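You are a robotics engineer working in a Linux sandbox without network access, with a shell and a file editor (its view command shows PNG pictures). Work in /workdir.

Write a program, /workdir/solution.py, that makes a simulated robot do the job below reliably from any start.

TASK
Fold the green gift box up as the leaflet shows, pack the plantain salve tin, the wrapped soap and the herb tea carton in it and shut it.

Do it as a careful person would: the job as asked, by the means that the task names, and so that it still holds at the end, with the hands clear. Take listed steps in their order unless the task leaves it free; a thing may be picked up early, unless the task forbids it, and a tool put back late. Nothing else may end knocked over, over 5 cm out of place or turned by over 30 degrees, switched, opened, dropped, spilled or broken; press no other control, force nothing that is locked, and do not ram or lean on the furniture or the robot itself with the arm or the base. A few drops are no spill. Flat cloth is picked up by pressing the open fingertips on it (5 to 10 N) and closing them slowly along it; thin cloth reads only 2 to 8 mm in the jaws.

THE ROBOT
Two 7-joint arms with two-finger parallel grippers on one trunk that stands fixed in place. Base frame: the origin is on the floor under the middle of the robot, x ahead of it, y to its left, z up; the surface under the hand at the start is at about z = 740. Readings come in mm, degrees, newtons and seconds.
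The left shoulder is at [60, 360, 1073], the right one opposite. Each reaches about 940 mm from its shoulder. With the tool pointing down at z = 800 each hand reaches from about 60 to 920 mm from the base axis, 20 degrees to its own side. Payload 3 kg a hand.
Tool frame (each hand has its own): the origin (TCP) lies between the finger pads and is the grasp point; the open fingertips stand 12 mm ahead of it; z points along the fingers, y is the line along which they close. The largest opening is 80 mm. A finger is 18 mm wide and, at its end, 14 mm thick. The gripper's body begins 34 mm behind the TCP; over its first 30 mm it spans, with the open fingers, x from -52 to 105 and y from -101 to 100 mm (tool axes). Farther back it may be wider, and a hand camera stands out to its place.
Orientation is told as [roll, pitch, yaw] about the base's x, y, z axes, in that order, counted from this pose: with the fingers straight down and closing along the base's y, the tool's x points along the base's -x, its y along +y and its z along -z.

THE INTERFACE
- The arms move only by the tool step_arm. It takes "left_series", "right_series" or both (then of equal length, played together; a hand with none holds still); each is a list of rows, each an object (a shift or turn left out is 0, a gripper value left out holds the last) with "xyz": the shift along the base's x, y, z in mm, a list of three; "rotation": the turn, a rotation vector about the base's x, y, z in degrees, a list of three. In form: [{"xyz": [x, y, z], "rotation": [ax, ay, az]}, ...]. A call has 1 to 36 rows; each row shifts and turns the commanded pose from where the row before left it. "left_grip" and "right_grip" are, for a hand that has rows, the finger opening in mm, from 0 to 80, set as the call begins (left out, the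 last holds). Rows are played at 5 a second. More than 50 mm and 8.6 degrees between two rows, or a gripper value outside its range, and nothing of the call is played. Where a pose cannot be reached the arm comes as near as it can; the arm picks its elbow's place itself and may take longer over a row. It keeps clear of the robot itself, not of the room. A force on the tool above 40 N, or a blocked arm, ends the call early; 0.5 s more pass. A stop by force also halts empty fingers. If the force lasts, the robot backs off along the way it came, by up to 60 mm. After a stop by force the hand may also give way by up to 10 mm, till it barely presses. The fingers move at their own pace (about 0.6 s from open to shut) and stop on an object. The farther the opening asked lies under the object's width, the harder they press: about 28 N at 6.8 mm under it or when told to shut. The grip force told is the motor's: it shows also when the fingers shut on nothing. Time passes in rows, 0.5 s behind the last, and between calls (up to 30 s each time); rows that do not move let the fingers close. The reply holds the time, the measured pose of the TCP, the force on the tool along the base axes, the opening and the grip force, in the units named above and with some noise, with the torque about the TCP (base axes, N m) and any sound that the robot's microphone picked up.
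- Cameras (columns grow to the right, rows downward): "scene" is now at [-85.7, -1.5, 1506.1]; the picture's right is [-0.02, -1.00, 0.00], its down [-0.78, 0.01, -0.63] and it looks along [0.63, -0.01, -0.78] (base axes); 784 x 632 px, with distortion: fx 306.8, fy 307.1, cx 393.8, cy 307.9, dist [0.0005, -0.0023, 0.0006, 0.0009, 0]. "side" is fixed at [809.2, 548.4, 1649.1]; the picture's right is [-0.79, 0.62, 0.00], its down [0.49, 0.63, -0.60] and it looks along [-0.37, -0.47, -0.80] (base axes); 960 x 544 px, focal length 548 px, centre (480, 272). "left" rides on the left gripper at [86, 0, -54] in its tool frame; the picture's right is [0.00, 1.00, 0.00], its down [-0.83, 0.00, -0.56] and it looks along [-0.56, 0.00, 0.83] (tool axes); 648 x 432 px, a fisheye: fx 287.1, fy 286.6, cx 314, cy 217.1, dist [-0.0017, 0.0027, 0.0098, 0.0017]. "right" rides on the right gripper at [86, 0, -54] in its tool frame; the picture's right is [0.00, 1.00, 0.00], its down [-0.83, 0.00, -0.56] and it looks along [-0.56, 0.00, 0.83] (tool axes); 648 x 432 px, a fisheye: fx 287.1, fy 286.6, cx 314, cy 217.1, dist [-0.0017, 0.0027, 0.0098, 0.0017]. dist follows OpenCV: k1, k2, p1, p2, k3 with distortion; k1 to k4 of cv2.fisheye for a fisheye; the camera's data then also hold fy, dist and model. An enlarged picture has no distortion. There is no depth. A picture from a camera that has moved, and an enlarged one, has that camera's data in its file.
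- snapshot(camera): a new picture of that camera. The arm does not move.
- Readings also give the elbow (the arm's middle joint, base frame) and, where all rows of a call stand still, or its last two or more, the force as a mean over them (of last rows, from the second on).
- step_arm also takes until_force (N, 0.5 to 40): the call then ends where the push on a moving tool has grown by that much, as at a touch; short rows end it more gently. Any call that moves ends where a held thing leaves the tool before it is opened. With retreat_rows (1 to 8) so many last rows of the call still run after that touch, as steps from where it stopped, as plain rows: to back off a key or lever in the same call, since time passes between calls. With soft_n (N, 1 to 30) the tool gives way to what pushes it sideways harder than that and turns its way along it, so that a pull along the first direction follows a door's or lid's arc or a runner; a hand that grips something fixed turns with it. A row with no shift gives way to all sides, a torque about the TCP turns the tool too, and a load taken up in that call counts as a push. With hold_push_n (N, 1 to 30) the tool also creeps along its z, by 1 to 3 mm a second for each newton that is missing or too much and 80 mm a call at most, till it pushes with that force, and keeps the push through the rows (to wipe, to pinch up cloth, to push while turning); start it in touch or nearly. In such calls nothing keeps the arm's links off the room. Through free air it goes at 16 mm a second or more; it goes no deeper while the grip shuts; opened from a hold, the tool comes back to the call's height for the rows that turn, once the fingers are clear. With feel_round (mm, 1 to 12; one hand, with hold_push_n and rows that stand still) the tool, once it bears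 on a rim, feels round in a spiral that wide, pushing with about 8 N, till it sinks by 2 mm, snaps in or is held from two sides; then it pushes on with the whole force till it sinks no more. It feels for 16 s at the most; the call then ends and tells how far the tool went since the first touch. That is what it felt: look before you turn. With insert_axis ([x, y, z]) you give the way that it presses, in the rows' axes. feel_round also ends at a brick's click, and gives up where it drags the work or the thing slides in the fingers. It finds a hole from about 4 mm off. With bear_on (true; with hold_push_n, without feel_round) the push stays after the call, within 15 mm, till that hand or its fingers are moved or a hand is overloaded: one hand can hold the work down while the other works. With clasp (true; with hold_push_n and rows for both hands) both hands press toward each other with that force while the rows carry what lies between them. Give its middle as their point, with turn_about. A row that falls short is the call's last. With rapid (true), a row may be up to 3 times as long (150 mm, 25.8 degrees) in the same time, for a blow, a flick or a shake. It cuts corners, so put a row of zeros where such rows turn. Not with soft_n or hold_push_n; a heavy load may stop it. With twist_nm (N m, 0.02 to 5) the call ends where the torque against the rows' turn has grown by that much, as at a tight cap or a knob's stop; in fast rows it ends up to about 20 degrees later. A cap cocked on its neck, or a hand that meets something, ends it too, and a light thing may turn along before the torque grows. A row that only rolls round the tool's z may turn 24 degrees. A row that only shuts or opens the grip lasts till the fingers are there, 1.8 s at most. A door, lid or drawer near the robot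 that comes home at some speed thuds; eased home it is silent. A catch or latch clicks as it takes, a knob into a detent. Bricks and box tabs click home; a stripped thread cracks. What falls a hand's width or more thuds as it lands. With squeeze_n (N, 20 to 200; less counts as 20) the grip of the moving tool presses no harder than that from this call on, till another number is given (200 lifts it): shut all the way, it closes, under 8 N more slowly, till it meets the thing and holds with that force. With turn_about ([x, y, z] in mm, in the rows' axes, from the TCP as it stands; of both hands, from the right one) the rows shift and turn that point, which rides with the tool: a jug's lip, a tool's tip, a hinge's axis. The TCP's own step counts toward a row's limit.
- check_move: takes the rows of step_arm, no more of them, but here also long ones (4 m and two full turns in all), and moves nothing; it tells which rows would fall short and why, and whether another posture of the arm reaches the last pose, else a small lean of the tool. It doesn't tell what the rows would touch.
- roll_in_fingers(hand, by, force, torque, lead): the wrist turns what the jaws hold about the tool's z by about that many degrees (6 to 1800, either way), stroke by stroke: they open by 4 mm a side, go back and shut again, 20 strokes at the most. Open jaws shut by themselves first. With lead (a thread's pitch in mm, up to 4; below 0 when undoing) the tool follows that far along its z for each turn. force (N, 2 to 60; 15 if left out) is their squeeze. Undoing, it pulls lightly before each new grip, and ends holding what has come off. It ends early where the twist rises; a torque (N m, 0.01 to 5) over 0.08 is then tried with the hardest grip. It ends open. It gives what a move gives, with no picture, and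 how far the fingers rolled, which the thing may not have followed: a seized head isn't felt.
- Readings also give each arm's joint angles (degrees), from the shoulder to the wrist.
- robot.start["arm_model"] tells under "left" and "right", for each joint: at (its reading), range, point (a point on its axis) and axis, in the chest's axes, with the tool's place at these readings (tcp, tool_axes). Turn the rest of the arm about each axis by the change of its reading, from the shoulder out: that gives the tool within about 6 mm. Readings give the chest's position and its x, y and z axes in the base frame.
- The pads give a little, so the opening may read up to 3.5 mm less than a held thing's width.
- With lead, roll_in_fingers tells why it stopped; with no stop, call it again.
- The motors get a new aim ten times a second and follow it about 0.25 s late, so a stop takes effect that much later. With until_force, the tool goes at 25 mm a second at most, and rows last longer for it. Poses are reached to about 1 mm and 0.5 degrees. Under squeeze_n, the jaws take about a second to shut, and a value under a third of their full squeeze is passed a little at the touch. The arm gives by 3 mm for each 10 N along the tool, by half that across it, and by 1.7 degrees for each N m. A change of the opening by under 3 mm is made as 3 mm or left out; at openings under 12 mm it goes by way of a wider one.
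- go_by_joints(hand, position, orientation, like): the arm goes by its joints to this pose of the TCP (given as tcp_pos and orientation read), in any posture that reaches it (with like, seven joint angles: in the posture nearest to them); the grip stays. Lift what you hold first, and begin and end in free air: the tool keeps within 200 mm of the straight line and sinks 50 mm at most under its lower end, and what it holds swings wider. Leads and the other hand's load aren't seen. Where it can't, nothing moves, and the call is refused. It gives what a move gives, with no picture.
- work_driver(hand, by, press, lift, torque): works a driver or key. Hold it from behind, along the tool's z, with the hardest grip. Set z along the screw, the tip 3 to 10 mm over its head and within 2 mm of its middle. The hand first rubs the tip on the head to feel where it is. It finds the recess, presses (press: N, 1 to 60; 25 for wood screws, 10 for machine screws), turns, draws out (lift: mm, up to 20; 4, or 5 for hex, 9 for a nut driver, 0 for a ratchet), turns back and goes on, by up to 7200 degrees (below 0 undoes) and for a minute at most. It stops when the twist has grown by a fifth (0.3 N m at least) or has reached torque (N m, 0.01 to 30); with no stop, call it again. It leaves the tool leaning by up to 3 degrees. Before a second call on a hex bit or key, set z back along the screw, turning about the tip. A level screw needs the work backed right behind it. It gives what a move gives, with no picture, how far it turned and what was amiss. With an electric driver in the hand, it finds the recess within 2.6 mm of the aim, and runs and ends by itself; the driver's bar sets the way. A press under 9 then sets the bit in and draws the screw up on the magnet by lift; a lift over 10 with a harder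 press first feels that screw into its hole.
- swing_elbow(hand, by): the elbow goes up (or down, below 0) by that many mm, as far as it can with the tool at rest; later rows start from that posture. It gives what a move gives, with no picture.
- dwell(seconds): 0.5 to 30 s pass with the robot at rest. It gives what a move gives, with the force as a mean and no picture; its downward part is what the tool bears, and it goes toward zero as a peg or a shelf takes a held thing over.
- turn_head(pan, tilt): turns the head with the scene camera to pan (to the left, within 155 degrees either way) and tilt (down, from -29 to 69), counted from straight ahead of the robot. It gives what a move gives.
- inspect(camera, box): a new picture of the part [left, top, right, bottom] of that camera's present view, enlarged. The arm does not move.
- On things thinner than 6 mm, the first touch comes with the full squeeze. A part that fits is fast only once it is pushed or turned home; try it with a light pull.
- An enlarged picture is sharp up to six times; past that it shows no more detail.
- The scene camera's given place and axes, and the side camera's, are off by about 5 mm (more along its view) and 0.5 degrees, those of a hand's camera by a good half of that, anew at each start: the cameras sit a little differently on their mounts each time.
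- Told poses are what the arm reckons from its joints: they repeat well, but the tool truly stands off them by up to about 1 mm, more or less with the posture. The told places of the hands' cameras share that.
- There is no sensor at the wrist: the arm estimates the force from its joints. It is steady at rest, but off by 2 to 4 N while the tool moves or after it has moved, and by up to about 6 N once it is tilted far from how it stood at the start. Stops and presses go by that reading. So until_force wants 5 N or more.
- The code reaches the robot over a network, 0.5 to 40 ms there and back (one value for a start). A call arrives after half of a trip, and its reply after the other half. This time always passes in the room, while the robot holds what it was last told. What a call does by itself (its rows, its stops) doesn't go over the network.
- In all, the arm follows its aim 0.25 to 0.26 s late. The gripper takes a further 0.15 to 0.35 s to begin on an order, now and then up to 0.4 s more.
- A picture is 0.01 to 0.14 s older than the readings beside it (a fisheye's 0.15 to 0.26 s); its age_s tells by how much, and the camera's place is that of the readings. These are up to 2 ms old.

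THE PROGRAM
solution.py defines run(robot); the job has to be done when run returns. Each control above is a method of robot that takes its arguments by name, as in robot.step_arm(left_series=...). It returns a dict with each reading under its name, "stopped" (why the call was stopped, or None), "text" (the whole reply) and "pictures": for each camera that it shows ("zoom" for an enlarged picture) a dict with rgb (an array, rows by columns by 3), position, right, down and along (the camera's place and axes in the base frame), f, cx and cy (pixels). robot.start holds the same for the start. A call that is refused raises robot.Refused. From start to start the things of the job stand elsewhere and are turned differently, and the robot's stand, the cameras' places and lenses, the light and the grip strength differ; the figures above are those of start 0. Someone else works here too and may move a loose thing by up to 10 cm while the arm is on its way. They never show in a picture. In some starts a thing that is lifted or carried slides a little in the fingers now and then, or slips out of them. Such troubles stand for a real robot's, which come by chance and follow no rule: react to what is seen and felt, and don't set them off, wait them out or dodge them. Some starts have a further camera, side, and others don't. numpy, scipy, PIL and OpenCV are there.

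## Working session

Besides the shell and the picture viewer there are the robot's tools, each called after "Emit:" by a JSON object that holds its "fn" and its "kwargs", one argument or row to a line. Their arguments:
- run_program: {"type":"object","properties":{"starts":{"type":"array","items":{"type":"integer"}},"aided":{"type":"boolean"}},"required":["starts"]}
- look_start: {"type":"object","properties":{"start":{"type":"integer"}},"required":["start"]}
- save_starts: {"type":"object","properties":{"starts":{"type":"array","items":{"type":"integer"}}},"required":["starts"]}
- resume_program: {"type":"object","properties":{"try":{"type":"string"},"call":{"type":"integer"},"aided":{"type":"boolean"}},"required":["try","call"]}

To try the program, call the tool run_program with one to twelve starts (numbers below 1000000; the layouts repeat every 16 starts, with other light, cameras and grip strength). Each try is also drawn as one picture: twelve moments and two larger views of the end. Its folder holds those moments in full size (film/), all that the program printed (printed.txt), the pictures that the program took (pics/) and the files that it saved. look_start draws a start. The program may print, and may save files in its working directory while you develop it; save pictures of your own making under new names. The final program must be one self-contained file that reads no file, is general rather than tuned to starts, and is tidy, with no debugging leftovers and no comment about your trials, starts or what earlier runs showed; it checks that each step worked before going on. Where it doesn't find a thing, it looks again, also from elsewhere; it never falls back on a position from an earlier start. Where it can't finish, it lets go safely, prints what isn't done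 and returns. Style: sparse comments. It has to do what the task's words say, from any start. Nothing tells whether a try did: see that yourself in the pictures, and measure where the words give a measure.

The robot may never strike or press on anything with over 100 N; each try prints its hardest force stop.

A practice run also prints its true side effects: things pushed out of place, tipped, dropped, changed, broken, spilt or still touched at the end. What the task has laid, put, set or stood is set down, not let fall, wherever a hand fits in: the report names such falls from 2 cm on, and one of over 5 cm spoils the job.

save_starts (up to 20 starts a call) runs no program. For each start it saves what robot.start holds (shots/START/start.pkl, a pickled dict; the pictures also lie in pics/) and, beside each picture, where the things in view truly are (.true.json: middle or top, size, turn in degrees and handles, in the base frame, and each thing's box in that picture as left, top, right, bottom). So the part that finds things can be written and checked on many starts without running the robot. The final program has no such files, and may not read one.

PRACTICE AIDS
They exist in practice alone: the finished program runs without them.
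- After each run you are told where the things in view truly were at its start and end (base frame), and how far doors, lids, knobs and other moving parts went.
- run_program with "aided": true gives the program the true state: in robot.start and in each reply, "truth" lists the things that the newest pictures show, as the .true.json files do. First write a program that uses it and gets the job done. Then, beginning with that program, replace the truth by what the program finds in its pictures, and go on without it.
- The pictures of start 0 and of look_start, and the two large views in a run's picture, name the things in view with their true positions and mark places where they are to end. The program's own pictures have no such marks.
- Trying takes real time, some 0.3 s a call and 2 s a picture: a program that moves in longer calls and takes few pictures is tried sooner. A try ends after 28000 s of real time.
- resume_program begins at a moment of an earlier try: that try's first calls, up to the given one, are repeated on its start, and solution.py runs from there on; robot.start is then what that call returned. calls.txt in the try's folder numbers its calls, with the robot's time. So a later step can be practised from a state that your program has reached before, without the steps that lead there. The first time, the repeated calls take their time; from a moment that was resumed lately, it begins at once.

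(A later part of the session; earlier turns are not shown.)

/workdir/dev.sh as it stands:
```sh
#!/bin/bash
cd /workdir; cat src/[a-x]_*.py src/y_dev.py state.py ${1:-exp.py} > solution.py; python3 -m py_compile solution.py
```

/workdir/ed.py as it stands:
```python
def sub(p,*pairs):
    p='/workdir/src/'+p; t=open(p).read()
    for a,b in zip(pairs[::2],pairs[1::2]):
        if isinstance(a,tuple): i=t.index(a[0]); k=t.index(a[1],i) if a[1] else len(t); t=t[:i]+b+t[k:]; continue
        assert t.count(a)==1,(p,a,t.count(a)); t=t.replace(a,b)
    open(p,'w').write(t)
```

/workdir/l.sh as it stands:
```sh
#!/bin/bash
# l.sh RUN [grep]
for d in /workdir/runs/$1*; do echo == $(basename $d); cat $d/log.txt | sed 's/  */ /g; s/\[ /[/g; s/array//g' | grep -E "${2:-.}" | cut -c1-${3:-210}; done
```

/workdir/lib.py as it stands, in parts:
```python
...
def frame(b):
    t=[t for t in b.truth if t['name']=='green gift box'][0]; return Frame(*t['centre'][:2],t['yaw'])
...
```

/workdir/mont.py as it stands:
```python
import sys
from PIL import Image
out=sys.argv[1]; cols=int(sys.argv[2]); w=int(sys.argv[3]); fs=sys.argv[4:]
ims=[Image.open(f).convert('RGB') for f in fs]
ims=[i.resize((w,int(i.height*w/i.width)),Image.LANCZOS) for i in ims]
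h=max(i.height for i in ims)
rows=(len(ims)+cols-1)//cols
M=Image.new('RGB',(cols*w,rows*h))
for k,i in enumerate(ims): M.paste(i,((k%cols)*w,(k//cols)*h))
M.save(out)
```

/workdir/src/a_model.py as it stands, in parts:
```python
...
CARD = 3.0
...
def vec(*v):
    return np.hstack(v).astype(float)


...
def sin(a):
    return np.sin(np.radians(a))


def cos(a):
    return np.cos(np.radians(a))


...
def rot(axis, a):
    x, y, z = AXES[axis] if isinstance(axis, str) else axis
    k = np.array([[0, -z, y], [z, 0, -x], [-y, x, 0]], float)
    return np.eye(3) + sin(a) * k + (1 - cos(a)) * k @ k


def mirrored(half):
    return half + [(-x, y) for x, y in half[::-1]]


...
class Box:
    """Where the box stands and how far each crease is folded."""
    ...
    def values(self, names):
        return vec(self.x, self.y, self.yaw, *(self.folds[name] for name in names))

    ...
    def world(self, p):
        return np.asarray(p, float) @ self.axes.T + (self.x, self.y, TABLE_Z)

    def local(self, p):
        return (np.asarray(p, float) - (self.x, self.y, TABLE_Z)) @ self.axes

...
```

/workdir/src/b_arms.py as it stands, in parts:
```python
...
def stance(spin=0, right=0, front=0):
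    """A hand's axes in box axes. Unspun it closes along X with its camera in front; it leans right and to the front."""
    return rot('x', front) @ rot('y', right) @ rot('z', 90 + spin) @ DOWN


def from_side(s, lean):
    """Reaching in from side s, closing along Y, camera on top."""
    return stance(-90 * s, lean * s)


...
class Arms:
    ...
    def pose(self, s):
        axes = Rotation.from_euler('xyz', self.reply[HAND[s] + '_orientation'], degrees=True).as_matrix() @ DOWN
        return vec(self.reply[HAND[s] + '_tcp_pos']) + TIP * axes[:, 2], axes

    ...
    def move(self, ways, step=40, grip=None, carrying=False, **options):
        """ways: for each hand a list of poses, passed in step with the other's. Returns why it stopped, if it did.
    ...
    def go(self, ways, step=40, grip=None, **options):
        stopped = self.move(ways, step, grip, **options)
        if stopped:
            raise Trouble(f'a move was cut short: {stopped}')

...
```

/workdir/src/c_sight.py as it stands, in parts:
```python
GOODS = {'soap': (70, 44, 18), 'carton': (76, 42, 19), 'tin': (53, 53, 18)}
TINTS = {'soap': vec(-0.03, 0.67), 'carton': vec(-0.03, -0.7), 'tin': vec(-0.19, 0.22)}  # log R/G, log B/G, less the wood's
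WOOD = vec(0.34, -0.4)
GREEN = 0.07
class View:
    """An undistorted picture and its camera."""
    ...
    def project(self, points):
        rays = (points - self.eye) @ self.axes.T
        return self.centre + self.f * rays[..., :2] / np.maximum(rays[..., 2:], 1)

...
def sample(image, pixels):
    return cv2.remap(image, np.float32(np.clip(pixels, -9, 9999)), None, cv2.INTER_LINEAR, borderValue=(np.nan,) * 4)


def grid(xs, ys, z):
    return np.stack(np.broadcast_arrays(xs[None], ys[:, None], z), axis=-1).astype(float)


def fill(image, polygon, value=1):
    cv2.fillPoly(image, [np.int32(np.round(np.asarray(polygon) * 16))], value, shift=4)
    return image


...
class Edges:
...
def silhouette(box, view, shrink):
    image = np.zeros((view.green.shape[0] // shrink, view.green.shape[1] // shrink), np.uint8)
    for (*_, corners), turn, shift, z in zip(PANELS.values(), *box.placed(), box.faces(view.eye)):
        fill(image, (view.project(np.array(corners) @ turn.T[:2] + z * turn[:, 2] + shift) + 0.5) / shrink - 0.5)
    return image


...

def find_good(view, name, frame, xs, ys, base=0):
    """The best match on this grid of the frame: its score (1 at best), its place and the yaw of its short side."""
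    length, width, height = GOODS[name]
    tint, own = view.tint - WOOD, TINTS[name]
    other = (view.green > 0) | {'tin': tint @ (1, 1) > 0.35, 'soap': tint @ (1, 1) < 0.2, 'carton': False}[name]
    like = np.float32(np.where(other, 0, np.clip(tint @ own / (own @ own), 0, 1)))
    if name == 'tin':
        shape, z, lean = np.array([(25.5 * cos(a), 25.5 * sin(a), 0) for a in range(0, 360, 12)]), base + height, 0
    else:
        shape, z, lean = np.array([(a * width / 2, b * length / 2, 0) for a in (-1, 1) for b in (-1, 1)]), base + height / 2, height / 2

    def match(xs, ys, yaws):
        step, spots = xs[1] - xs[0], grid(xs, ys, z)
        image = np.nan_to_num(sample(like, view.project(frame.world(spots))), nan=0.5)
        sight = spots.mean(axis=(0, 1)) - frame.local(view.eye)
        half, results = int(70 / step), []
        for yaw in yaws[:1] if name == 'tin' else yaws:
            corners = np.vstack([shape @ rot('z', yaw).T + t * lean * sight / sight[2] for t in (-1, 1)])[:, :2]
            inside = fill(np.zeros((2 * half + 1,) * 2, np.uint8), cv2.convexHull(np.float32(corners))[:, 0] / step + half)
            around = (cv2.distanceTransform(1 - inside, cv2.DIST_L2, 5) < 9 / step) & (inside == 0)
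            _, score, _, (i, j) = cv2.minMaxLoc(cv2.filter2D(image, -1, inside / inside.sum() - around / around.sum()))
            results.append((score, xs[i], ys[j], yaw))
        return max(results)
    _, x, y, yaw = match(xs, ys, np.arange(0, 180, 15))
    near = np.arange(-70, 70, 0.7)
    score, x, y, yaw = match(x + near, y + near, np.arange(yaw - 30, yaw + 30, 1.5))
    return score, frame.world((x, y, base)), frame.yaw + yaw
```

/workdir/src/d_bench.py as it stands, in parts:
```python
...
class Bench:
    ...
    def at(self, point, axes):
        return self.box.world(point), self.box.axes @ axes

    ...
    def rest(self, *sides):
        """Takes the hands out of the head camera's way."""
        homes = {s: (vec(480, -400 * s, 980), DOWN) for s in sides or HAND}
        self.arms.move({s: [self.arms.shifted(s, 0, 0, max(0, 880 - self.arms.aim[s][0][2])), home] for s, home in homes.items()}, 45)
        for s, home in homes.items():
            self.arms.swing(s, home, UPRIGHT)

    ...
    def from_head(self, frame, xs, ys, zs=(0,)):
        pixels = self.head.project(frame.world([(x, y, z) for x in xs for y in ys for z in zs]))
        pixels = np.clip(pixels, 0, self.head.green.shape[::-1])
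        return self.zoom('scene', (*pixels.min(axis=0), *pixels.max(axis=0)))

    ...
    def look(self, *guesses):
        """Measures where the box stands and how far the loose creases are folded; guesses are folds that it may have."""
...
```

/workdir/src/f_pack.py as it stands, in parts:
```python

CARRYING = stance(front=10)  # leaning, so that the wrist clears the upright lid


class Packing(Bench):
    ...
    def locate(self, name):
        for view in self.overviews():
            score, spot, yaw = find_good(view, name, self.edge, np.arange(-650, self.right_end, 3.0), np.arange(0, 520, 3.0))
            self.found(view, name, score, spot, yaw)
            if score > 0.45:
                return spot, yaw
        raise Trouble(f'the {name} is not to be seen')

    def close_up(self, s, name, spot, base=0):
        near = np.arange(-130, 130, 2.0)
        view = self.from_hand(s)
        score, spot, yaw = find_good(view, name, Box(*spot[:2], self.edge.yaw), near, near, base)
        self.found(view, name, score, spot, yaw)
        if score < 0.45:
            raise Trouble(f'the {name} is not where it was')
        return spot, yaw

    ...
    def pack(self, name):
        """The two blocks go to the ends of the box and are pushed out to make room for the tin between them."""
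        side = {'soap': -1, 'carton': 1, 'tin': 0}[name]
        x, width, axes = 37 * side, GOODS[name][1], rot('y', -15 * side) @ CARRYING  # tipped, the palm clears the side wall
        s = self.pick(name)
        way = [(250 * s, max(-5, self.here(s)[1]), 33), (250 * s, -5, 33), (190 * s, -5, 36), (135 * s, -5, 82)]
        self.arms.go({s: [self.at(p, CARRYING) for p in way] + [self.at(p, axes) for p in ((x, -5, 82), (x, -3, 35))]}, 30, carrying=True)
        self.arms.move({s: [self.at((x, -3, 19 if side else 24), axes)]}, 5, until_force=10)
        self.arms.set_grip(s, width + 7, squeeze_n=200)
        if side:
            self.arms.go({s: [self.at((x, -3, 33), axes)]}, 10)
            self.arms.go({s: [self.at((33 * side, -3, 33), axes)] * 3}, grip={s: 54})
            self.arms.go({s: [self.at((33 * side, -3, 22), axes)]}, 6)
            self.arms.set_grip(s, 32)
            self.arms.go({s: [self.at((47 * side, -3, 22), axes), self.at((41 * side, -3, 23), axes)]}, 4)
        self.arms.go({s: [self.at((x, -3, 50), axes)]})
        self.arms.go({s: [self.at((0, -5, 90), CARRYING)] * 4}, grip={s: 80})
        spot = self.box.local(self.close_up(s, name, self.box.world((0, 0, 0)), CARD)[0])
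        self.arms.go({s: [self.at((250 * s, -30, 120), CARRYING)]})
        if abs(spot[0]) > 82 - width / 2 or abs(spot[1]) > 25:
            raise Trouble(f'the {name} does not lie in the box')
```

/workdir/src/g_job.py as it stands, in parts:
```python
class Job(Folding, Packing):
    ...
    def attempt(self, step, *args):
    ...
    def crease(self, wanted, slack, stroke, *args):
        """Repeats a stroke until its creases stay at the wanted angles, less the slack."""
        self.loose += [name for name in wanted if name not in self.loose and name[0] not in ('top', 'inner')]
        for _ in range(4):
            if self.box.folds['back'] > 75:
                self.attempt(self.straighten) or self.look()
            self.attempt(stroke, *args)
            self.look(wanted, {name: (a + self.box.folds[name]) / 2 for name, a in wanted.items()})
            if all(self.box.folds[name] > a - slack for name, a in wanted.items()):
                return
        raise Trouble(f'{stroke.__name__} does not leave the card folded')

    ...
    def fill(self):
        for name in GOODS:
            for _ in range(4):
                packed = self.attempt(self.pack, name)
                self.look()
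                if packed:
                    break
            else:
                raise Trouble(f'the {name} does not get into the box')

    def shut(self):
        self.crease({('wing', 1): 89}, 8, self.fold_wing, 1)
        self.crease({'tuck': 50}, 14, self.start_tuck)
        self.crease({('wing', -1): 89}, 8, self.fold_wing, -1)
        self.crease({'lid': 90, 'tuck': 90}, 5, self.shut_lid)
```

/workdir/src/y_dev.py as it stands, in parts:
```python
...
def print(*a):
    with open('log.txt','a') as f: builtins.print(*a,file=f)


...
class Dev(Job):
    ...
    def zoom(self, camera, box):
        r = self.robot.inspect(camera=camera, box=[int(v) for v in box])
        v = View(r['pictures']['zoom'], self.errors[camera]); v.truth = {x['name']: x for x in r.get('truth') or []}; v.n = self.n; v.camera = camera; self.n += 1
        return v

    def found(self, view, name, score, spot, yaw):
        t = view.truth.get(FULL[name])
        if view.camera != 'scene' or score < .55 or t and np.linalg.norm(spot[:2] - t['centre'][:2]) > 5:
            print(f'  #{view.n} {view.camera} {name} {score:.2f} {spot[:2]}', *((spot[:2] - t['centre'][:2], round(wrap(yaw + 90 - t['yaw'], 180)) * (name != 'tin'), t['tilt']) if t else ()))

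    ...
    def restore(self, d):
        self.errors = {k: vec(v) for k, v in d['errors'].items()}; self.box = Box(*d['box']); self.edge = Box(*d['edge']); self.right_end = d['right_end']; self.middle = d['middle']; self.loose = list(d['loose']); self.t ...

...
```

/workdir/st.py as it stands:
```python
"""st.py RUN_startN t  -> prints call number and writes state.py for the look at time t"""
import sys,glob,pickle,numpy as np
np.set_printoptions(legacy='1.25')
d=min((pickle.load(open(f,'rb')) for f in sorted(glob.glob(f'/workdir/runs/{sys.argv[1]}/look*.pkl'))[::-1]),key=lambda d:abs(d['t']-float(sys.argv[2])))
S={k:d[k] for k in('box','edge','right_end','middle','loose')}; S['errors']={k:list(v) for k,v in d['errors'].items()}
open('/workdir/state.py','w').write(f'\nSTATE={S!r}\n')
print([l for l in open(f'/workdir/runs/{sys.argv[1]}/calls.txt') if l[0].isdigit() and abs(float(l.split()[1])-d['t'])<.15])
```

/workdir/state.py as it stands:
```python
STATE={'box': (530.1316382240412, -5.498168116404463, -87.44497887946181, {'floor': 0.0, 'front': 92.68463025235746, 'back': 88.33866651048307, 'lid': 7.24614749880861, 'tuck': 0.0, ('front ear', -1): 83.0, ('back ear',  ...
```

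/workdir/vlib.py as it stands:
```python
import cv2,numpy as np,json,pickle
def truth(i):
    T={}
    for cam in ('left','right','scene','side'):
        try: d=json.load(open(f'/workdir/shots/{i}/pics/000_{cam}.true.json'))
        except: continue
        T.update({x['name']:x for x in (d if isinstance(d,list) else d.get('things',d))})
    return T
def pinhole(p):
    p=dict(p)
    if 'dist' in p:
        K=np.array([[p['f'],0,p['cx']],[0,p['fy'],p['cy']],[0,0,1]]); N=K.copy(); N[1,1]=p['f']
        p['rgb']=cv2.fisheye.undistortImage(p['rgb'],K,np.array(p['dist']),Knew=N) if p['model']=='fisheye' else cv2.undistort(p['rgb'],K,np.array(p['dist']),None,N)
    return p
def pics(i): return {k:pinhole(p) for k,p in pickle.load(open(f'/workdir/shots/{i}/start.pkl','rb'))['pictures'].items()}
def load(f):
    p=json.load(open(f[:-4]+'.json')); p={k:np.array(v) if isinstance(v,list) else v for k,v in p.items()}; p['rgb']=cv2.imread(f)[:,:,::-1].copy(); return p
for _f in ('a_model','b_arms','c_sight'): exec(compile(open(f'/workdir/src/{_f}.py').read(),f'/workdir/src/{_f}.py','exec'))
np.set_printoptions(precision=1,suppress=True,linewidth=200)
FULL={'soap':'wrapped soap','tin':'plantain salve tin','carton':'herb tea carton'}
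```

```bash
cd /workdir && ./l.sh 064 . 220 | grep -v -E 'rest:|pick:' | sed -E 's/[lr]\[-?[34][0-9][0-9] [^]]*\]F\[[^]]*\]//'
```

```text
== 064_start3
 #3 left soap 0.84 [572.6 324.1] [2.6 -0.9] 2 0
[702] held soap: l p[-327.6 53.4 8.9] e[-0. 0.4 -0.1] F[-0.1 0.2 -0.3] g43.6
[707] pack:1070 l[-37 -2 34]F[-1 1 -2] : innerR=91 box[-0.5 -0.1 1. ] yaw-0.6 tilt0 soap[-38 -2 30]1/15
[709] pack:1071 l[-37 -3 21]F[-2 -2 5] : feR=89 box[-0.5 -0.1 1. ] yaw-0.6 tilt0 soap[-38 -2 17]1/15
[711] pack:1072 l[-37 -2 21]F[0 0 0] : box[-0.5 -0.1 1. ] yaw-0.6 tilt0 soap[-39 -2 12]1/0
[712] pack:1074 l[-37 -3 32]F[1 1 0] : box[-0.5 -0.1 1. ] yaw-0.6 tilt0 soap[-39 -2 12]1/0
[713] pack:1075 l[-33 -3 32]F[0 1 -1] : box[-0.5 -0.1 1. ] yaw-0.6 tilt0 soap[-39 -2 12]1/0
[714] pack:1076 l[-33 -3 22]F[0 0 -1] : box[-0.5 -0.1 1. ] yaw-0.6 tilt0 soap[-39 -2 12]1/0
[716] pack:1077 l[-33 -3 22]F[0 0 -1] : box[-0.5 -0.1 1. ] yaw-0.6 tilt0 soap[-40 -2 12]0/0
[718] pack:1078 l[-41 -3 23]F[-1 1 -1] : box[-0.5 -0.1 1. ] yaw-0.6 tilt0 soap[-53 0 12]-2/0
[718] pack:1079 l[-37 -3 50]F[-1 1 -1] : box[-0.5 -0.1 1. ] yaw-0.6 tilt0 soap[-53 0 12]-2/0
[720] pack:1080 l[0 -5 90]F[0 1 -2] : box[-0.5 -0.1 1. ] yaw-0.6 tilt0 soap[-53 0 12]-2/0
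 #18 left soap 0.61 [534.1 49.3] [6.1 1.3] 2 0
[722] pack:1082 l[-250 -31 120]F[0 1 0] : box[-0.5 -0.1 1. ] yaw-0.6 tilt0 soap[-53 0 12]-2/0
[726.3] #21 Box(531.0,-4.6,-87.6) sh0.90 [1. 0.4 0.4] lid=5
 # in soap[-53 0 12]-2/0
 #25 right carton 0.70 [606.3 -327.9] [6.3 -0.9] 2 0
[736] held carton: r p[326.2 58. 8.7] e[-0. 0.2 -0.3] F[-0.5 1. -1. ] g39.4
[741] pack:1070  r[37 -3 35]F[0 0 0]: box[0.3 -1. 1. ] yaw-0.4 tilt0 soap[-53 0 12]-2/0 carton[38 -3 32]0/15
[743] pack:1071  r[38 -3 20]F[1 0 3]: box[0.3 -1. 1. ] yaw-0.4 tilt0 soap[-53 0 12]-2/0 carton[38 -3 17]0/15
[745] pack:1072  r[37 -3 19]F[1 1 0]: box[0.3 -1. 1. ] yaw-0.4 tilt0 soap[-53 0 12]-2/0 carton[40 -3 12]0/0
[746] pack:1074  r[37 -3 32]F[1 1 -1]: box[0.3 -1. 1. ] yaw-0.4 tilt0 soap[-53 0 12]-2/0 carton[40 -3 12]0/0
[747] pack:1075  r[34 -3 32]F[2 2 -2]: box[0.3 -1. 1. ] yaw-0.4 tilt0 soap[-53 0 12]-2/0 carton[40 -3 12]0/0
[748] pack:1076  r[34 -3 22]F[1 1 0]: box[0.3 -1. 1. ] yaw-0.4 tilt0 soap[-53 0 12]-2/0 carton[40 -3 12]0/0
[750] pack:1077  r[34 -3 22]F[1 1 0]: box[0.3 -1. 1. ] yaw-0.4 tilt0 soap[-53 0 12]-2/0 carton[40 -3 12]0/0
[751] pack:1078  r[42 -3 23]F[1 1 -2]: box[0.3 -1. 1. ] yaw-0.4 tilt0 soap[-53 0 12]-2/0 carton[52 -3 12]3/0
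[752] pack:1079  r[37 -3 50]F[1 0 0]: box[0.3 -1. 1. ] yaw-0.4 tilt0 soap[-53 0 12]-2/0 carton[52 -3 12]3/0
[754] pack:1080  r[1 -5 90]F[-1 0 -2]: box[0.3 -1. 1. ] yaw-0.4 tilt0 soap[-53 0 12]-2/0 carton[52 -3 12]3/0
 #40 right carton 0.76 [540.6 -59.3] [11.6 -2.3] 0 0
[756] pack:1082  r[250 -31 120]F[-2 1 -2]: box[0.3 -1. 1. ] yaw-0.4 tilt0 soap[-53 0 12]-2/0 carton[52 -3 12]3/0
[759.5] #43 Box(530.9,-4.7,-87.6) sh0.90 [0.9 0.3 0.4] lid=5
 # in soap[-53 0 12]-2/0 carton[52 -3 12]3/0
 #47 left tin 0.78 [718. 322.5] [-4. -1.5] 0 0
[769] held tin: l p[-319.4 200. 9. ] e[-0.1 -0.4 -0. ] F[-0.8 0.6 -0.2] g52.0
[775] pack:1070 l[0 -3 35]F[0 1 -1] : box[0.3 -0.9 1. ] yaw-0.4 tilt0 soap[-53 0 12]-2/0 tin[-2 2 35]0/0 carton[52 -3 12]3/0
[776] pack:1071 l[0 -3 24]F[1 1 0] : box[0.3 -0.9 1. ] yaw-0.4 tilt0 soap[-53 0 12]-2/0 tin[-1 2 24]0/0 carton[52 -3 12]3/0
[778] pack:1072 l[0 -3 24]F[0 1 0] : box[1.3 -1. 1. ] yaw0.6 tilt0 soap[-54 1 12]-3/0 tin[-3 2 12]0/0 carton[55 -3 12]2/0
[779] pack:1079 l[0 -3 49]F[-1 0 -1] : box[1.3 -1. 1. ] yaw0.6 tilt0 soap[-54 1 12]-3/0 tin[-3 2 12]0/0 carton[55 -3 12]2/0
[781] pack:1080 l[0 -6 90]F[0 1 -1] : box[1.3 -1. 1. ] yaw0.6 tilt0 soap[-54 1 12]-3/0 tin[-3 2 12]0/0 carton[55 -3 12]2/0
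 #57 left tin 0.54 [660. -119.2] [128. -116.2] 0 0
[783] pack:1082 l[-249 -30 120]F[0 1 -1] : box[1.3 -1. 1. ] yaw0.6 tilt0 soap[-54 1 12]-3/0 tin[-3 2 12]0/0 carton[55 -3 12]2/0
pack: the tin does not lie in the box
[784] let_go:626 l[-250 -30 120]F[-1 1 -2] : box[1.3 -1. 1. ] yaw0.6 tilt0 soap[-54 1 12]-3/0 tin[-3 2 12]0/0 carton[55 -3 12]2/0
[786] let_go:627 l[-250 -30 120]F[-1 1 -1] : box[1.3 -1. 1. ] yaw0.6 tilt0 soap[-54 1 12]-3/0 tin[-3 2 12]0/0 carton[55 -3 12]2/0
[788] let_go:626 l[-250 -30 120]F[-1 1 -1] : box[1.3 -1. 1. ] yaw0.6 tilt0 soap[-54 1 12]-3/0 tin[-3 2 12]0/0 carton[55 -3 12]2/0
[790] let_go:627 l[-251 -44 198]F[-1 1 -2] : box[1.3 -1. 1. ] yaw0.6 tilt0 soap[-54 1 12]-3/0 tin[-3 2 12]0/0 carton[55 -3 12]2/0
[793.7] #64 Box(531.0,-5.4,-87.6) sh0.89 [1. 0.6 -0.6] lid=5
 # in soap[-54 1 12]-3/0 tin[-3 2 12]0/0 carton[55 -3 12]2/0
 #68 right tin 0.52 [637.3 -104.2] [34.3 -106.2] 0 58
 #70 right tin 0.49 [740.2 -2.3] [-10.8 67.7] 0 0
 #72 right tin 0.46 [842.6 -103.8] [-5.4 -118.8] 0 0
pack: a move was cut short: stopped in row 2 (right hand): the force on the tool changed by as much as was asked; the commanded pose now lies on the row's line, as far along as the tool got
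[811] let_go:626  r[109 310 40]F[-1 -10 4]: box[95.9 362.3 28. ] yaw-2.4 tilt30 soap[-50 20 29]0/30 tin[-1 27 24]0/30 carton[62 17 31]0/30
[813] let_go:627  r[109 310 40]F[-1 -10 4]: box[95.9 362.3 28. ] yaw-2.4 tilt30 soap[-50 20 29]0/30 tin[-1 27 24]0/30 carton[62 17 31]0/30
[814] let_go:626  r[109 311 40]F[-1 -9 4]: box[95.9 362.3 28. ] yaw-2.4 tilt30 soap[-50 20 29]0/30 tin[-1 27 24]0/30 carton[62 17 31]0/30
[816] let_go:627  r[109 291 115]F[0 1 -2]: tuck=44 lid=38 wingL=-8 box[95.6 356.3 2. ] yaw-2.4 tilt0 soap[-50 16 12]0/0 tin[-1 25 12]0/0 carton[62 13 13]0/0
[821.2] #80 Box(890.3,-86.4,-89.0) sh0.75 [-0.7 -0.4 1. ] lid=37
 # in soap[-50 16 12]0/0 tin[-1 25 12]0/0 carton[62 13 12]0/0
 #81 scene tin 0.72 [946.1 34.5] [30.1 119.5] 0 0
pack: a move was cut short: out of reach
[827] let_go:626 l[-194 -35 207]F[-1 1 -1] : box[-0.4 0.7 2. ] yaw-1.0 tilt0 soap[-50 16 12]0/0 tin[-1 25 12]0/0 carton[62 13 12]0/0
[829] let_go:627 l[-194 -35 207]F[0 1 0] : box[-0.4 0.7 2. ] yaw-1.0 tilt0 soap[-50 16 12]0/0 tin[-1 25 12]0/0 carton[62 13 12]0/0
[830] let_go:626 l[-195 -35 207]F[0 1 0] : box[-0.4 0.7 2. ] yaw-1.0 tilt0 soap[-50 16 12]0/0 tin[-1 25 12]0/0 carton[62 13 12]0/0
[833] let_go:627 l[-195 -49 286]F[0 1 0] : box[-0.4 0.7 2. ] yaw-1.0 tilt0 soap[-50 16 12]0/0 tin[-1 25 12]0/0 carton[62 13 12]0/0
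[838.1] #88 Box(890.8,-87.7,-90.4) sh0.74 [-0.2 -1.7 -0.4] lid=44
 # in soap[-50 16 12]0/0 tin[-1 25 12]0/0 carton[62 13 12]0/0
 #89 scene tin 0.75 [946.3 34.5] [30.3 119.5] 0 0
pack: a move was cut short: out of reach
[844] let_go:626 l[-195 -40 207]F[-1 0 -1] : box[-1.7 0.2 2. ] yaw0.4 tilt0 soap[-50 16 12]0/0 tin[-1 25 12]0/0 carton[62 13 12]0/0
[846] let_go:627 l[-195 -40 208]F[-1 1 -2] : box[-1.7 0.2 2. ] yaw0.4 tilt0 soap[-50 16 12]0/0 tin[-1 25 12]0/0 carton[62 13 12]0/0
[847] let_go:626 l[-195 -40 208]F[-2 1 -2] : box[-1.7 0.2 2. ] yaw0.4 tilt0 soap[-50 16 12]0/0 tin[-1 25 12]0/0 carton[62 13 12]0/0
[850] let_go:627 l[-196 -53 287]F[0 1 -1] : box[-1.7 0.2 2. ] yaw0.4 tilt0 soap[-50 16 12]0/0 tin[-1 25 12]0/0 carton[62 13 12]0/0
[855.1] #96 Box(890.8,-87.5,-90.3) sh0.73 [-0.2 -1.5 -0.3] lid=44
 # in soap[-50 16 12]0/0 tin[-1 25 12]0/0 carton[62 13 12]0/0
the tin does not get into the box ['fill:1164']
[855] fail: l p[-485.7 -412.9 239.9] e[-0. 0.1 -0.1] F[0.6 0.8 -0.7] g79.9 q[-4 -16 -1 148 -1 47 -5]
[855] fail: r p[314.1 -409.4 240. ] e[-0.2 -0. 0. ] F[0.1 1.2 -0.9] g79.7 q[-6 -15 0 148 0 47 -6]
```

```bash
cd /workdir && cat > t4.py <<'E'
import glob
from vlib import *
ims=[]
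for run,n in (('064_start3',64),('061_start12',99)):
    d=pickle.load(open(f'runs/{run}/look{n:03}.pkl','rb')); p=load(sorted(glob.glob(f'runs/{run}/pics/*zoom.png'))[n]); v=View(p,d['errors']['scene']); b=Box(*d['box'])
    px=v.project(b.world(grid(np.arange(-110,110,.5),np.arange(80,-80,-.5),21)))
    ims.append(cv2.remap(p['rgb'],np.float32(px),None,cv2.INTER_LINEAR))
    for name,x,y in (('soap',-54,10),('tin',-4,5),('carton',54,10),('floor',0,45)):
        q=v.project(b.world(grid(x+np.arange(-15,15.),y+np.arange(-10,10.),21)))
        print(run,name,np.percentile(sample(v.tint,q).reshape(-1,2)-WOOD,(20,50,80),axis=0).T.round(2).tolist(),np.exp(np.median(sample(v.light,q))))
cv2.imwrite('v/b.png',np.hstack(ims)[...,::-1])
E
python3 t4.py; python3 mont.py v/a.png 3 560 v/b.png $(ls runs/064_start3/pics/*zoom.png | sed -n '58p;65p')
```

```text
064_start3 soap [[-0.22, -0.14, -0.13], [0.42, 0.61, 0.64]] 127.8411
064_start3 tin [[-0.31, -0.31, -0.29], [0.09, 0.1, 0.11]] 203.76494
064_start3 carton [[-0.16, -0.15, -0.13], [-0.88, -0.83, -0.58]] 177.21935
064_start3 floor [[-0.63, -0.6, -0.56], [-0.02, 0.0, 0.03]] 55.450493
061_start12 soap [[-0.14, -0.07, -0.06], [0.56, 0.75, 0.76]] 113.23512
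061_start12 tin [[-0.27, -0.26, -0.26], [0.15, 0.17, 0.18]] 180.77605
061_start12 carton [[-0.11, -0.11, -0.1], [-0.94, -0.89, -0.73]] 153.23093
061_start12 floor [[-0.73, -0.7, -0.68], [0.06, 0.08, 0.1]] 56.523937
```

View /workdir/v/a.png

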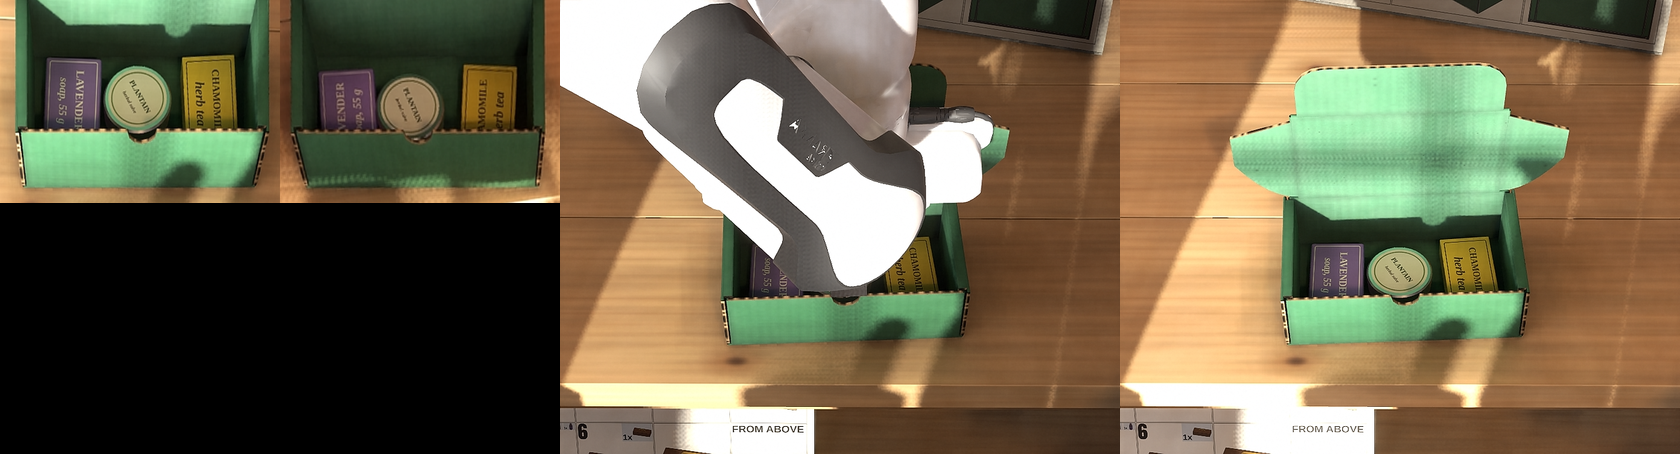

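```bash
cd /workdir && python3 - <<'E'
import sys; sys.path.insert(0,'/workdir')
from ed import sub
sub('c_sight.py',
"WOOD = vec(","TINTS_IN_BOX = {'soap': vec(-0.12, 0.62), 'carton': vec(-0.13, -0.8), 'tin': vec(-0.27, 0.14), 'card': vec(-0.62, 0.03)}\nWOOD = vec(",
("def find_good(","    def match("),'''def likeness(view, name, boxed):
    tint, own = view.tint - WOOD, TINTS[name]
    if boxed:
        nearest = np.argmin([np.linalg.norm(tint - other, axis=2) for other in TINTS_IN_BOX.values()], axis=0)
        return np.float32(nearest == list(TINTS_IN_BOX).index(name))
    other = (view.green > 0) | {'tin': tint @ (1, 1) > 0.35, 'soap': tint @ (1, 1) < 0.2, 'carton': False}[name]
    return np.float32(np.where(other, 0, np.clip(tint @ own / (own @ own), 0, 1)))


def find_good(view, name, box, frame, xs, ys):
    """The best match on this grid of the frame, which is the box's for a thing in it: its score (1 at best), place and yaw."""
    (length, width, height), boxed = GOODS[name], frame is box
    like = likeness(view, name, boxed)
    if boxed:
        floor = fill(np.zeros(like.shape, np.uint8), view.project(box.world([(x, y, 58) for x, y in mirrored([(84, -48), (84, 50)])])))
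        like[floor == 0] = np.nan
    else:
        like[silhouette(box, view, 1) > 0] = 0
    if name == 'tin':
        shape = np.array([(25 * cos(a), 25 * sin(a), 0) for a in range(0, 360, 12)])
    else:
        shape = np.array([(a * width / 2, b * length / 2, 0) for a in (-1, 1) for b in (-1, 1)])
    lean = 0 if boxed or name == 'tin' else height / 2
    z = CARD * boxed + height - lean

''',
"return score, frame.world((x, y, base)), frame.yaw + yaw","return score, frame.world((x, y, 0)), frame.yaw + yaw")
sub('c_sight.py',"floor = fill(","opening = fill(","like[floor == 0]","like[opening == 0]")
sub('f_pack.py',
"find_good(view, name, self.edge,","find_good(view, name, self.box, self.edge,",
"def close_up(self, s, name, spot, base=0):","def close_up(self, s, name, spot):",
"find_good(view, name, Box(*spot[:2], self.edge.yaw), near, near, base)","find_good(view, name, self.box, Box(*spot[:2], self.edge.yaw), near, near)",
"clears the upright lid\n","clears the upright lid\nENDS = {'soap': -1, 'carton': 1, 'tin': 0}\n",
"        side = {'soap': -1, 'carton': 1, 'tin': 0}[name]\n","        side = ENDS[name]\n",
("        self.arms.go({s: [self.at((x, -3, 50), axes)]})",None),'''        self.arms.go({s: [self.at((x, -3, 50), axes), self.at((x, -5, 90), CARRYING), self.at((250 * s, -30, 120), CARRYING)]})

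    def in_box(self, name):
        """Where in the box a thing lies and how far its corners reach along X and Y from there, if it is in it."""
        view = self.from_head(self.box, (-170, 170), (-70, 70), (0, 60))
        score, spot, yaw = find_good(view, name, self.box, self.box, np.arange(-110, 110, 2.0), np.arange(-80, 80, 2.0))
        self.found(view, name, score, spot, yaw, True)
        length, width, _ = GOODS[name]
        turn = rot('z', 0 if name == 'tin' else yaw - self.box.yaw)
        return (self.box.local(spot), abs(turn) @ (width / 2, length / 2, 0)) if score > 0.35 else None

    def packed(self, name):
        """Whether a thing lies in the box, clear of the lid's flaps and of the others' places."""
        found = self.in_box(name)
        if not found:
            return False
        (x, y, _), (across, along, _) = found
        return abs(x) + across < 80 and y - along > -45 and (name == 'tin' or x * ENDS[name] - across > 26)

    def nudge(self, s, spot, goal, axes):
        """Draws a thing along under the shut fingertips."""
        self.arms.go({s: [self.at(p, axes) for p in ((250 * s, -30, 120), spot + (0, 0, 85), spot + (0, 0, 50))]}, grip={s: 0})
        self.arms.move({s: [self.at(spot + (0, 0, 13), axes)]}, 2, until_force=5)
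        height = self.box.local(self.arms.pose(s)[0])[2] - 1.5
        self.arms.go({s: [self.at(p + (0, 0, height), axes) for p in (spot, goal)]}, 4)
        self.arms.go({s: [self.at(p, axes) for p in (goal + (0, 0, 85), (250 * s, -30, 120))]})

    def stow(self, name):
        """Takes the next step toward a thing's place, from wherever it has got to."""
        found = self.in_box(name)
        if found:
            return self.nudge(ENDS[name] or 1, found[0], vec(53 * ENDS[name], 0, 0), stance(front=7))
        spot = self.box.local(self.locate(name)[0])
        s = 1 if spot[0] > 0 else -1
        if abs(spot[0]) < 225:
            return self.nudge(s, spot, vec(270 * s, max(spot[1], 10), 0), from_side(s, 30))
        return self.pack(name)
''')
sub('g_job.py',"""                packed = self.attempt(self.pack, name)
                self.look()
                if packed:
""","""                self.attempt(self.stow, name)
                self.look()
                if self.packed(name):
""","""            for _ in range(4):
                self.attempt(self.stow""","""            for _ in range(6):
                self.attempt(self.stow""")
sub('y_dev.py',"def found(self, view, name, score, spot, yaw):","def found(self, view, name, score, spot, yaw, say=False):","if view.camera != 'scene' or","if say or view.camera != 'scene' or")
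E
python3 st.py 064_start3 726.3; head -3 runs/064_start3/calls.txt
cat > exp.py <<'E'

def main(j,A):
    j.restore(STATE); j.peeking=True
    for goal in ((10,8,0),(-53,0,0),(-53,0,0)):
        j.nudge(-1,j.in_box('soap')[0],vec(goal),stance(front=7)); j.rest(); j.look()
    print(j.packed('soap'))
    j.nudge(1,j.box.local(j.locate('carton')[0]),vec(130,0,0),from_side(1,30)); j.rest(); j.look()
    del GOODS['soap']
    j.fill(); j.shut()
E
./dev.sh
```

```text
['463 726.3 s go_by_joints\n', '464 726.3 s inspect\n']
1 2.7 s step_arm
2 3.5 s go_by_joints
3 4.6 s go_by_joints
```

Emit:
{"fn": "resume_program", "kwargs": {
  "try": "064_start3",
  "call": 464,
  "aided": true
}}

```text
start 3: the program ran to its end; ended at 1160 s after 235 calls; force stops 3, the hardest at 40 N; side effects: none; picture: runs/065_start3/film.png
truly, at the start (base frame, mm): green gift box middle [644.0, 37.0, 741.0], turned 161.0 degrees; plantain salve tin middle [717.0, 247.0, 749.0], turned -151.0 degrees; green gift box inside top [643.0, 34.0, 743.0], turned 161.0 degrees; wrapped soap middle [510.0, 221.0, 749.0], turned 127.0 degrees; herb tea carton middle [749.0, -297.0, 749.0], turned 168.0 degrees; green gift box tuck flap middle [567.0, -186.0, 741.0], turned to -0.0 degrees (shut 90.0, open 0.0); green gift box right front ear middle [564.0, 150.0, 741.0], turned to -0.0 degrees (shut 90.0, open 0.0); green gift box lid middle [592.0, -114.0, 741.0], turned to -0.0 degrees (shut 90.0, open 0.0); green gift box left lid wing middle [688.0, -149.0, 741.0], turned to 0.0 degrees (shut 90.0, open 0.0); green gift box right inner wall middle [470.0, 98.0, 741.0], turned to 0.0 degrees (shut 90.0, open 0.0); green gift box right wall top middle [499.0, 88.0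, 741.0], turned to 0.0 degrees (shut 90.0, open 0.0); green gift box right outer wall middle [529.0, 78.0, 741.0], turned to -0.0 degrees (shut 90.0, open 0.0); green gift box right lid wing middle [494.0, -81.0, 741.0], turned to 0.0 degrees (shut 90.0, open 0.0); green gift box back wall middle [618.0, -39.0, 741.0], turned to -0.0 degrees (shut 90.0, open 0.0); green gift box left back ear middle [725.0, -75.0, 741.0], turned to 0.0 degrees (shut 90.0, open 0.0); green gift box front wall middle [671.0, 113.0, 741.0], turned to 0.0 degrees (shut 90.0, open 0.0)
truly, at the end (base frame, mm): green gift box middle [528.0, -4.0, 742.0], turned -90.0 degrees; plantain salve tin middle [531.0, -3.0, 752.0], turned -151.0 degrees; green gift box inside top [532.0, -4.0, 743.0], turned -90.0 degrees; wrapped soap middle [529.0, 49.0, 752.0], turned 178.0 degrees; herb tea carton middle [527.0, -56.0, 753.0], turned -177.0 degrees; green gift box right wall top middle [528.0, -95.0, 799.0], turned to 88.0 degrees (shut 90.0, open 0.0); green gift box left wall top middle [529.0, 86.0, 798.0], turned to 94.9 degrees (shut 90.0, open 0.0); green gift box right outer wall middle [528.0, -98.0, 770.0], turned to 89.5 degrees (shut 90.0, open 0.0); green gift box right inner wall middle [528.0, -91.0, 771.0], turned to 91.3 degrees (shut 90.0, open 0.0); green gift box right lid wing middle [529.0, -87.0, 775.0], turned to 88.9 degrees (shut 90.0, open 0.0); green gift box left outer wall middle [529.0, 89.0, 770.0], turned to 89.6 degrees (shut 90.0, open 0.0); green gift box left front ear middle [499.0, 86.0, 769.0], turned to 89.4 degrees (shut 90.0, open 0.0); green gift box right back ear middle [557.0, -95.0, 768.0], turned to 89.5 degrees (shut 90.0, open 0.0); green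 gift box left inner wall middle [529.0, 83.0, 770.0], turned to 85.4 degrees (shut 90.0, open 0.0); green gift box left lid wing middle [530.0, 78.0, 776.0], turned to 87.7 degrees (shut 90.0, open 0.0); green gift box lid middle [529.0, -4.0, 796.0], turned to 91.3 degrees (shut 90.0, open 0.0)
truly, parts that move: green gift box tuck flap turns from 90 (shut) to 0 (open) degrees: -0 at the start, -0 to 108.4 on the way, 88.3 at the end; green gift box right front ear turns from 90 (shut) to 0 (open) degrees: -0 at the start, -0 to 89.5 on the way, 89.4 at the end; green gift box lid turns from 90 (shut) to 0 (open) degrees: -0 at the start, -5 to 91.3 on the way, 91.3 at the end; green gift box left lid wing turns from 90 (shut) to 0 (open) degrees: 0 at the start, 0 to 144.4 on the way, 87.7 at the end; green gift box right inner wall turns from 90 (shut) to 0 (open) degrees: 0 at the start, 0 to 91.3 on the way, 91.3 at the end; green gift box right wall top turns from 90 (shut) to 0 (open) degrees: 0 at the start, 0 to 88 on the way, 88 at the end; green gift box right outer wall turns from 90 (shut) to 0 (open) degrees: -0 at the start, -0 to 89.5 on the way, 89.5 at the end; green gift box right lid wing turns from 90 (shut) to 0 (open) degrees: 0 at the start, 0 to 146 on the way, 88.9 at the end
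```

```bash
cd /workdir && ./l.sh 065 . 220
```

```text
== 065_start3
 #0 scene soap 0.60 [527.5 48. ] [0.5 -0. ] 0 0
[734.1] ! ['main:1340', 'nudge:1117'] stopped in row 18 (left hand): the force on the tool changed by as much as was asked; the 
[743.5] #1 Box(543.7,-54.3,-85.7) sh0.98 [1.7 -0.3 0.3] lid=4/6
 # in soap[-42 1 12]-1/0
 #2 scene soap 0.60 [539.9 -11.1] [-0.1 0.9] 0 0
[751.8] ! ['main:1340', 'nudge:1117'] stopped in row 18 (left hand): the force on the tool changed by as much as was asked; the 
[760.2] #3 Box(544.7,-54.3,-85.9) sh0.97 [1.7 -0.3 0.1] lid=4/5
 # in soap[-49 -1 12]-2/0
 #4 scene soap 0.58 [539.2 -4.6] [0.2 0.4] 1 0
[767.7] ! ['main:1340', 'nudge:1117'] stopped in row 17 (left hand): the force on the tool changed by as much as was asked; the 
[768.3] ! ['main:1340', 'nudge:1119'] stopped in row 1 (left hand): the force on the tool passed its limit at 40 N (the readings
[774.7] #5 Box(545.4,-54.3,-86.0) sh0.98 [1.4 -0.3 0. ] lid=4/5
 # in soap[-52 1 12]-2/0
 #6 scene soap 0.60 [541.1 -1.7] [0.1 0.3] 1 0
True
[783.5] ! ['main:1342', 'nudge:1117'] stopped in row 16 (right hand): the force on the tool changed by as much as was asked; the
[789.9] ! ['main:1342', 'nudge:1119'] stopped in row 30 (right hand): the force on the tool passed its limit at 40 N (the readin
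[799.6] #8 Box(545.4,-54.3,-86.0) sh0.98 [1.4 -0.3 0. ] lid=4/5
 # in soap[-52 1 12]-2/0 carton[146 5 9]-2/0
 #9 scene carton 0.17 [581.4 -166.8] [22.4 32.2] 2 0
[808.4] ! ['stow:1130', 'nudge:1117'] stopped in row 16 (right hand): the force on the tool changed by as much as was asked; the
[822.1] #11 Box(545.5,-54.3,-86.0) sh0.98 [1.5 -0.3 0. ] lid=4/5
 # in soap[-52 1 12]-2/0
 #12 scene carton 0.17 [581.5 -166.8] [16.5 82.2] 2 0
 #13 scene carton 0.17 [581.5 -166.8] [16.5 82.2] 2 0
[830.6] ! ['stow:1130', 'nudge:1117'] stopped in row 16 (right hand): the force on the tool passed its limit at 40 N (the readin
[831.5] ! ['stow:1130', 'nudge:1117'] stopped in row 2 (right hand): the force on the tool changed by as much as was asked; the 
[842.5] #15 Box(545.5,-54.3,-86.0) sh0.97 [1.5 -0.3 0. ] lid=4/5
 # in soap[-52 1 12]-2/0
 #16 scene carton 0.17 [581.5 -166.8] [9.5 152.2] 2 0
 #17 scene carton 0.17 [581.5 -166.8] [9.5 152.2] 2 0
 #20 right carton 0.68 [577.8 -319.6] [5.8 -0.6] 2 0
[853] held carton: r p[267. 10. 8.6] e[0.1 0.4 -0.4] F[-0. -0.3 -1.8] g40.3
[872.2] #21 Box(545.5,-54.2,-86.0) sh0.98 [1.5 -0.2 0. ] lid=4/5
 # in soap[-52 1 12]-2/0 carton[53 -3 12]3/0
 #22 scene carton 0.59 [547. -104.9] [2. 2.1] -3 0
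 #23 scene tin 0.11 [635.2 -161.8] [-86.8 -485.8] 0 0
 #26 left tin 0.80 [718. 323.2] [-4. -0.8] 0 0
[884] held tin: l p[-364.8 198.5 8.9] e[-0.4 -0.1 -0.1] F[-0.3 0.5 -1.1] g52.0
[899.2] #27 Box(545.4,-54.3,-86.0) sh0.98 [1.4 -0.3 0. ] lid=4/5
 # in soap[-52 1 12]-2/0 tin[-1 3 12]0/0 carton[53 -3 12]3/0
 #28 scene tin 0.69 [547.2 -50.2] [0.2 2.8] 0 0
[923.6] #29 Box(519.0,-0.8,-90.2) sh0.88 [1. 0.2 -0.2] lid=4 wingR=-1/1
[943] wing 90: r p[84.6 47.4 110.3] e[0.1 -0.1 -0.3] F[1.8 -1.1 -3.5] g49.7 front=90 wingR=90 topR=88 beR=89 innerL=89 outerR=90 innerR=91 topL=90 lid=5 outerL=90 back=90 box[0.2 1. 2. ] yaw0.2 tilt0 soap[-53 1 12]-2/0 t
[954] wing held: r p[59.6 66.7 113.3] e[0.1 -0.4 -0.2] F[-1.6 -1.7 -1.7] g50.0 wingR=146 lid=0 back=88 box[-0.9 2. 1. ] yaw1.2 tilt0 soap[-53 1 12]-2/0 tin[-2 3 12]0/0 carton[52 -3 12]2/0
[969.2] #32 Box(522.1,0.1,-89.7) sh0.90 [1.1 0.1 0.3] lid=4 wingR=86/86
[999] tuck 90: r p[51.4 38.4 164.2] e[-0.6 0.4 2.2] F[-2.7 2.6 2.4] g49.7 wingR=86 tuck=91 lid=11 beL=89 box[0.1 -0.1 1. ] yaw-0.3 tilt0 soap[-52 1 12]-2/0 tin[-1 3 12]0/0 carton[52 -2 12]2/0
[1015.9] #34 Box(524.4,0.7,-89.9) sh0.88 [1.4 0.7 0.1] lid=6 tuck=50/52 wingR=86/86
[1036] wing 90: l p[-84.8 49. 113. ] e[-0.3 -0.7 0.6] F[-5. 0.5 -3. ] g50.0 wingL=84 lid=1 box[4.7 2.6 1. ] yaw-0.1 tilt0 soap[-53 0 12]-2/0 tin[-1 3 12]0/0 carton[52 -2 12]3/0
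[1047] wing held: l p[-59.9 69.2 114.3] e[-0.4 -0.2 0.5] F[-3.5 -1.3 -0.5] g50.2 wingL=132 lid=-5 tuck=41 box[4.7 2.6 1. ] yaw-0.1 tilt0 soap[-52 0 12]-2/0 tin[-1 3 12]0/0 carton[53 -2 12]3/0
[1063.2] #37 Box(528.1,-4.0,-90.1) sh0.86 [1.1 -0. -0.1] lid=-6 tuck=56/41 wingL=77/77 wingR=86/86
[1084] wing 90: l p[-84.4 48.7 112.6] e[0.1 -0.9 0.2] F[-3.9 0.9 -1.4] g50.0 wingL=90 lid=0 box[-0. -0.1 2. ] yaw0.1 tilt0 soap[-53 0 12]-2/0 tin[-1 3 12]0/0 carton[52 -1 13]3/0
[1095] wing held: l p[-60.2 68.6 113.5] e[-0.8 -0.8 -0.3] F[-4.6 0.8 -0.9] g50.0 wingL=144 lid=-5 box[-0. -0.1 1. ] yaw0.1 tilt0 soap[-53 1 12]-2/0 tin[-1 3 12]0/0 carton[52 -1 12]3/0
[1110.5] #40 Box(529.3,-4.0,-90.4) sh0.84 [1.3 0. -0.4] lid=-5 tuck=87/41 wingL=86/86 wingR=86/86
[1135] lid 68: r p[0.5 -26.3 79.6] e[0.5 -1.9 2.7] F[0.4 -3.4 4.1] g40.3 topL=95 wingL=88 tuck=108 lid=66 innerL=86 feL=90 wingR=88 box[0.1 -1.3 1. ] yaw0.4 tilt0 soap[-52 1 12]-2/0 tin[-1 3 12]0/0 carton[52 -1 12]3/0
[1136.6] ! ['attempt:1139', 'shut_lid:988'] stopped in row 5 (right hand): the held thing left the tool; the commanded pose is now the
again [1.9 2.8 -0.5] [1.6 -1.9 8.9]
again [1.4 3.5 18.7] [2.9 -3. 8.4] [0. 0. -6.8]
[1141] pressed: r p[-0.2 -37.1 57.5] e[-0.2 0.9 2.3] F[1.3 3.4 2.7] g40.1 lid=91 tuck=88 back=91 box[0.1 -1.3 1. ] yaw0.4 tilt0 soap[-52 1 12]-2/0 tin[-1 3 12]0/0 carton[52 -1 12]3/0
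[1159.8] #43 Box(529.5,-3.9,-90.3) sh0.95 [1.5 0.1 -0.3] lid=93 tuck=90 wingL=86/88 topL=90/95 innerL=90/85 wingR=86/89
```

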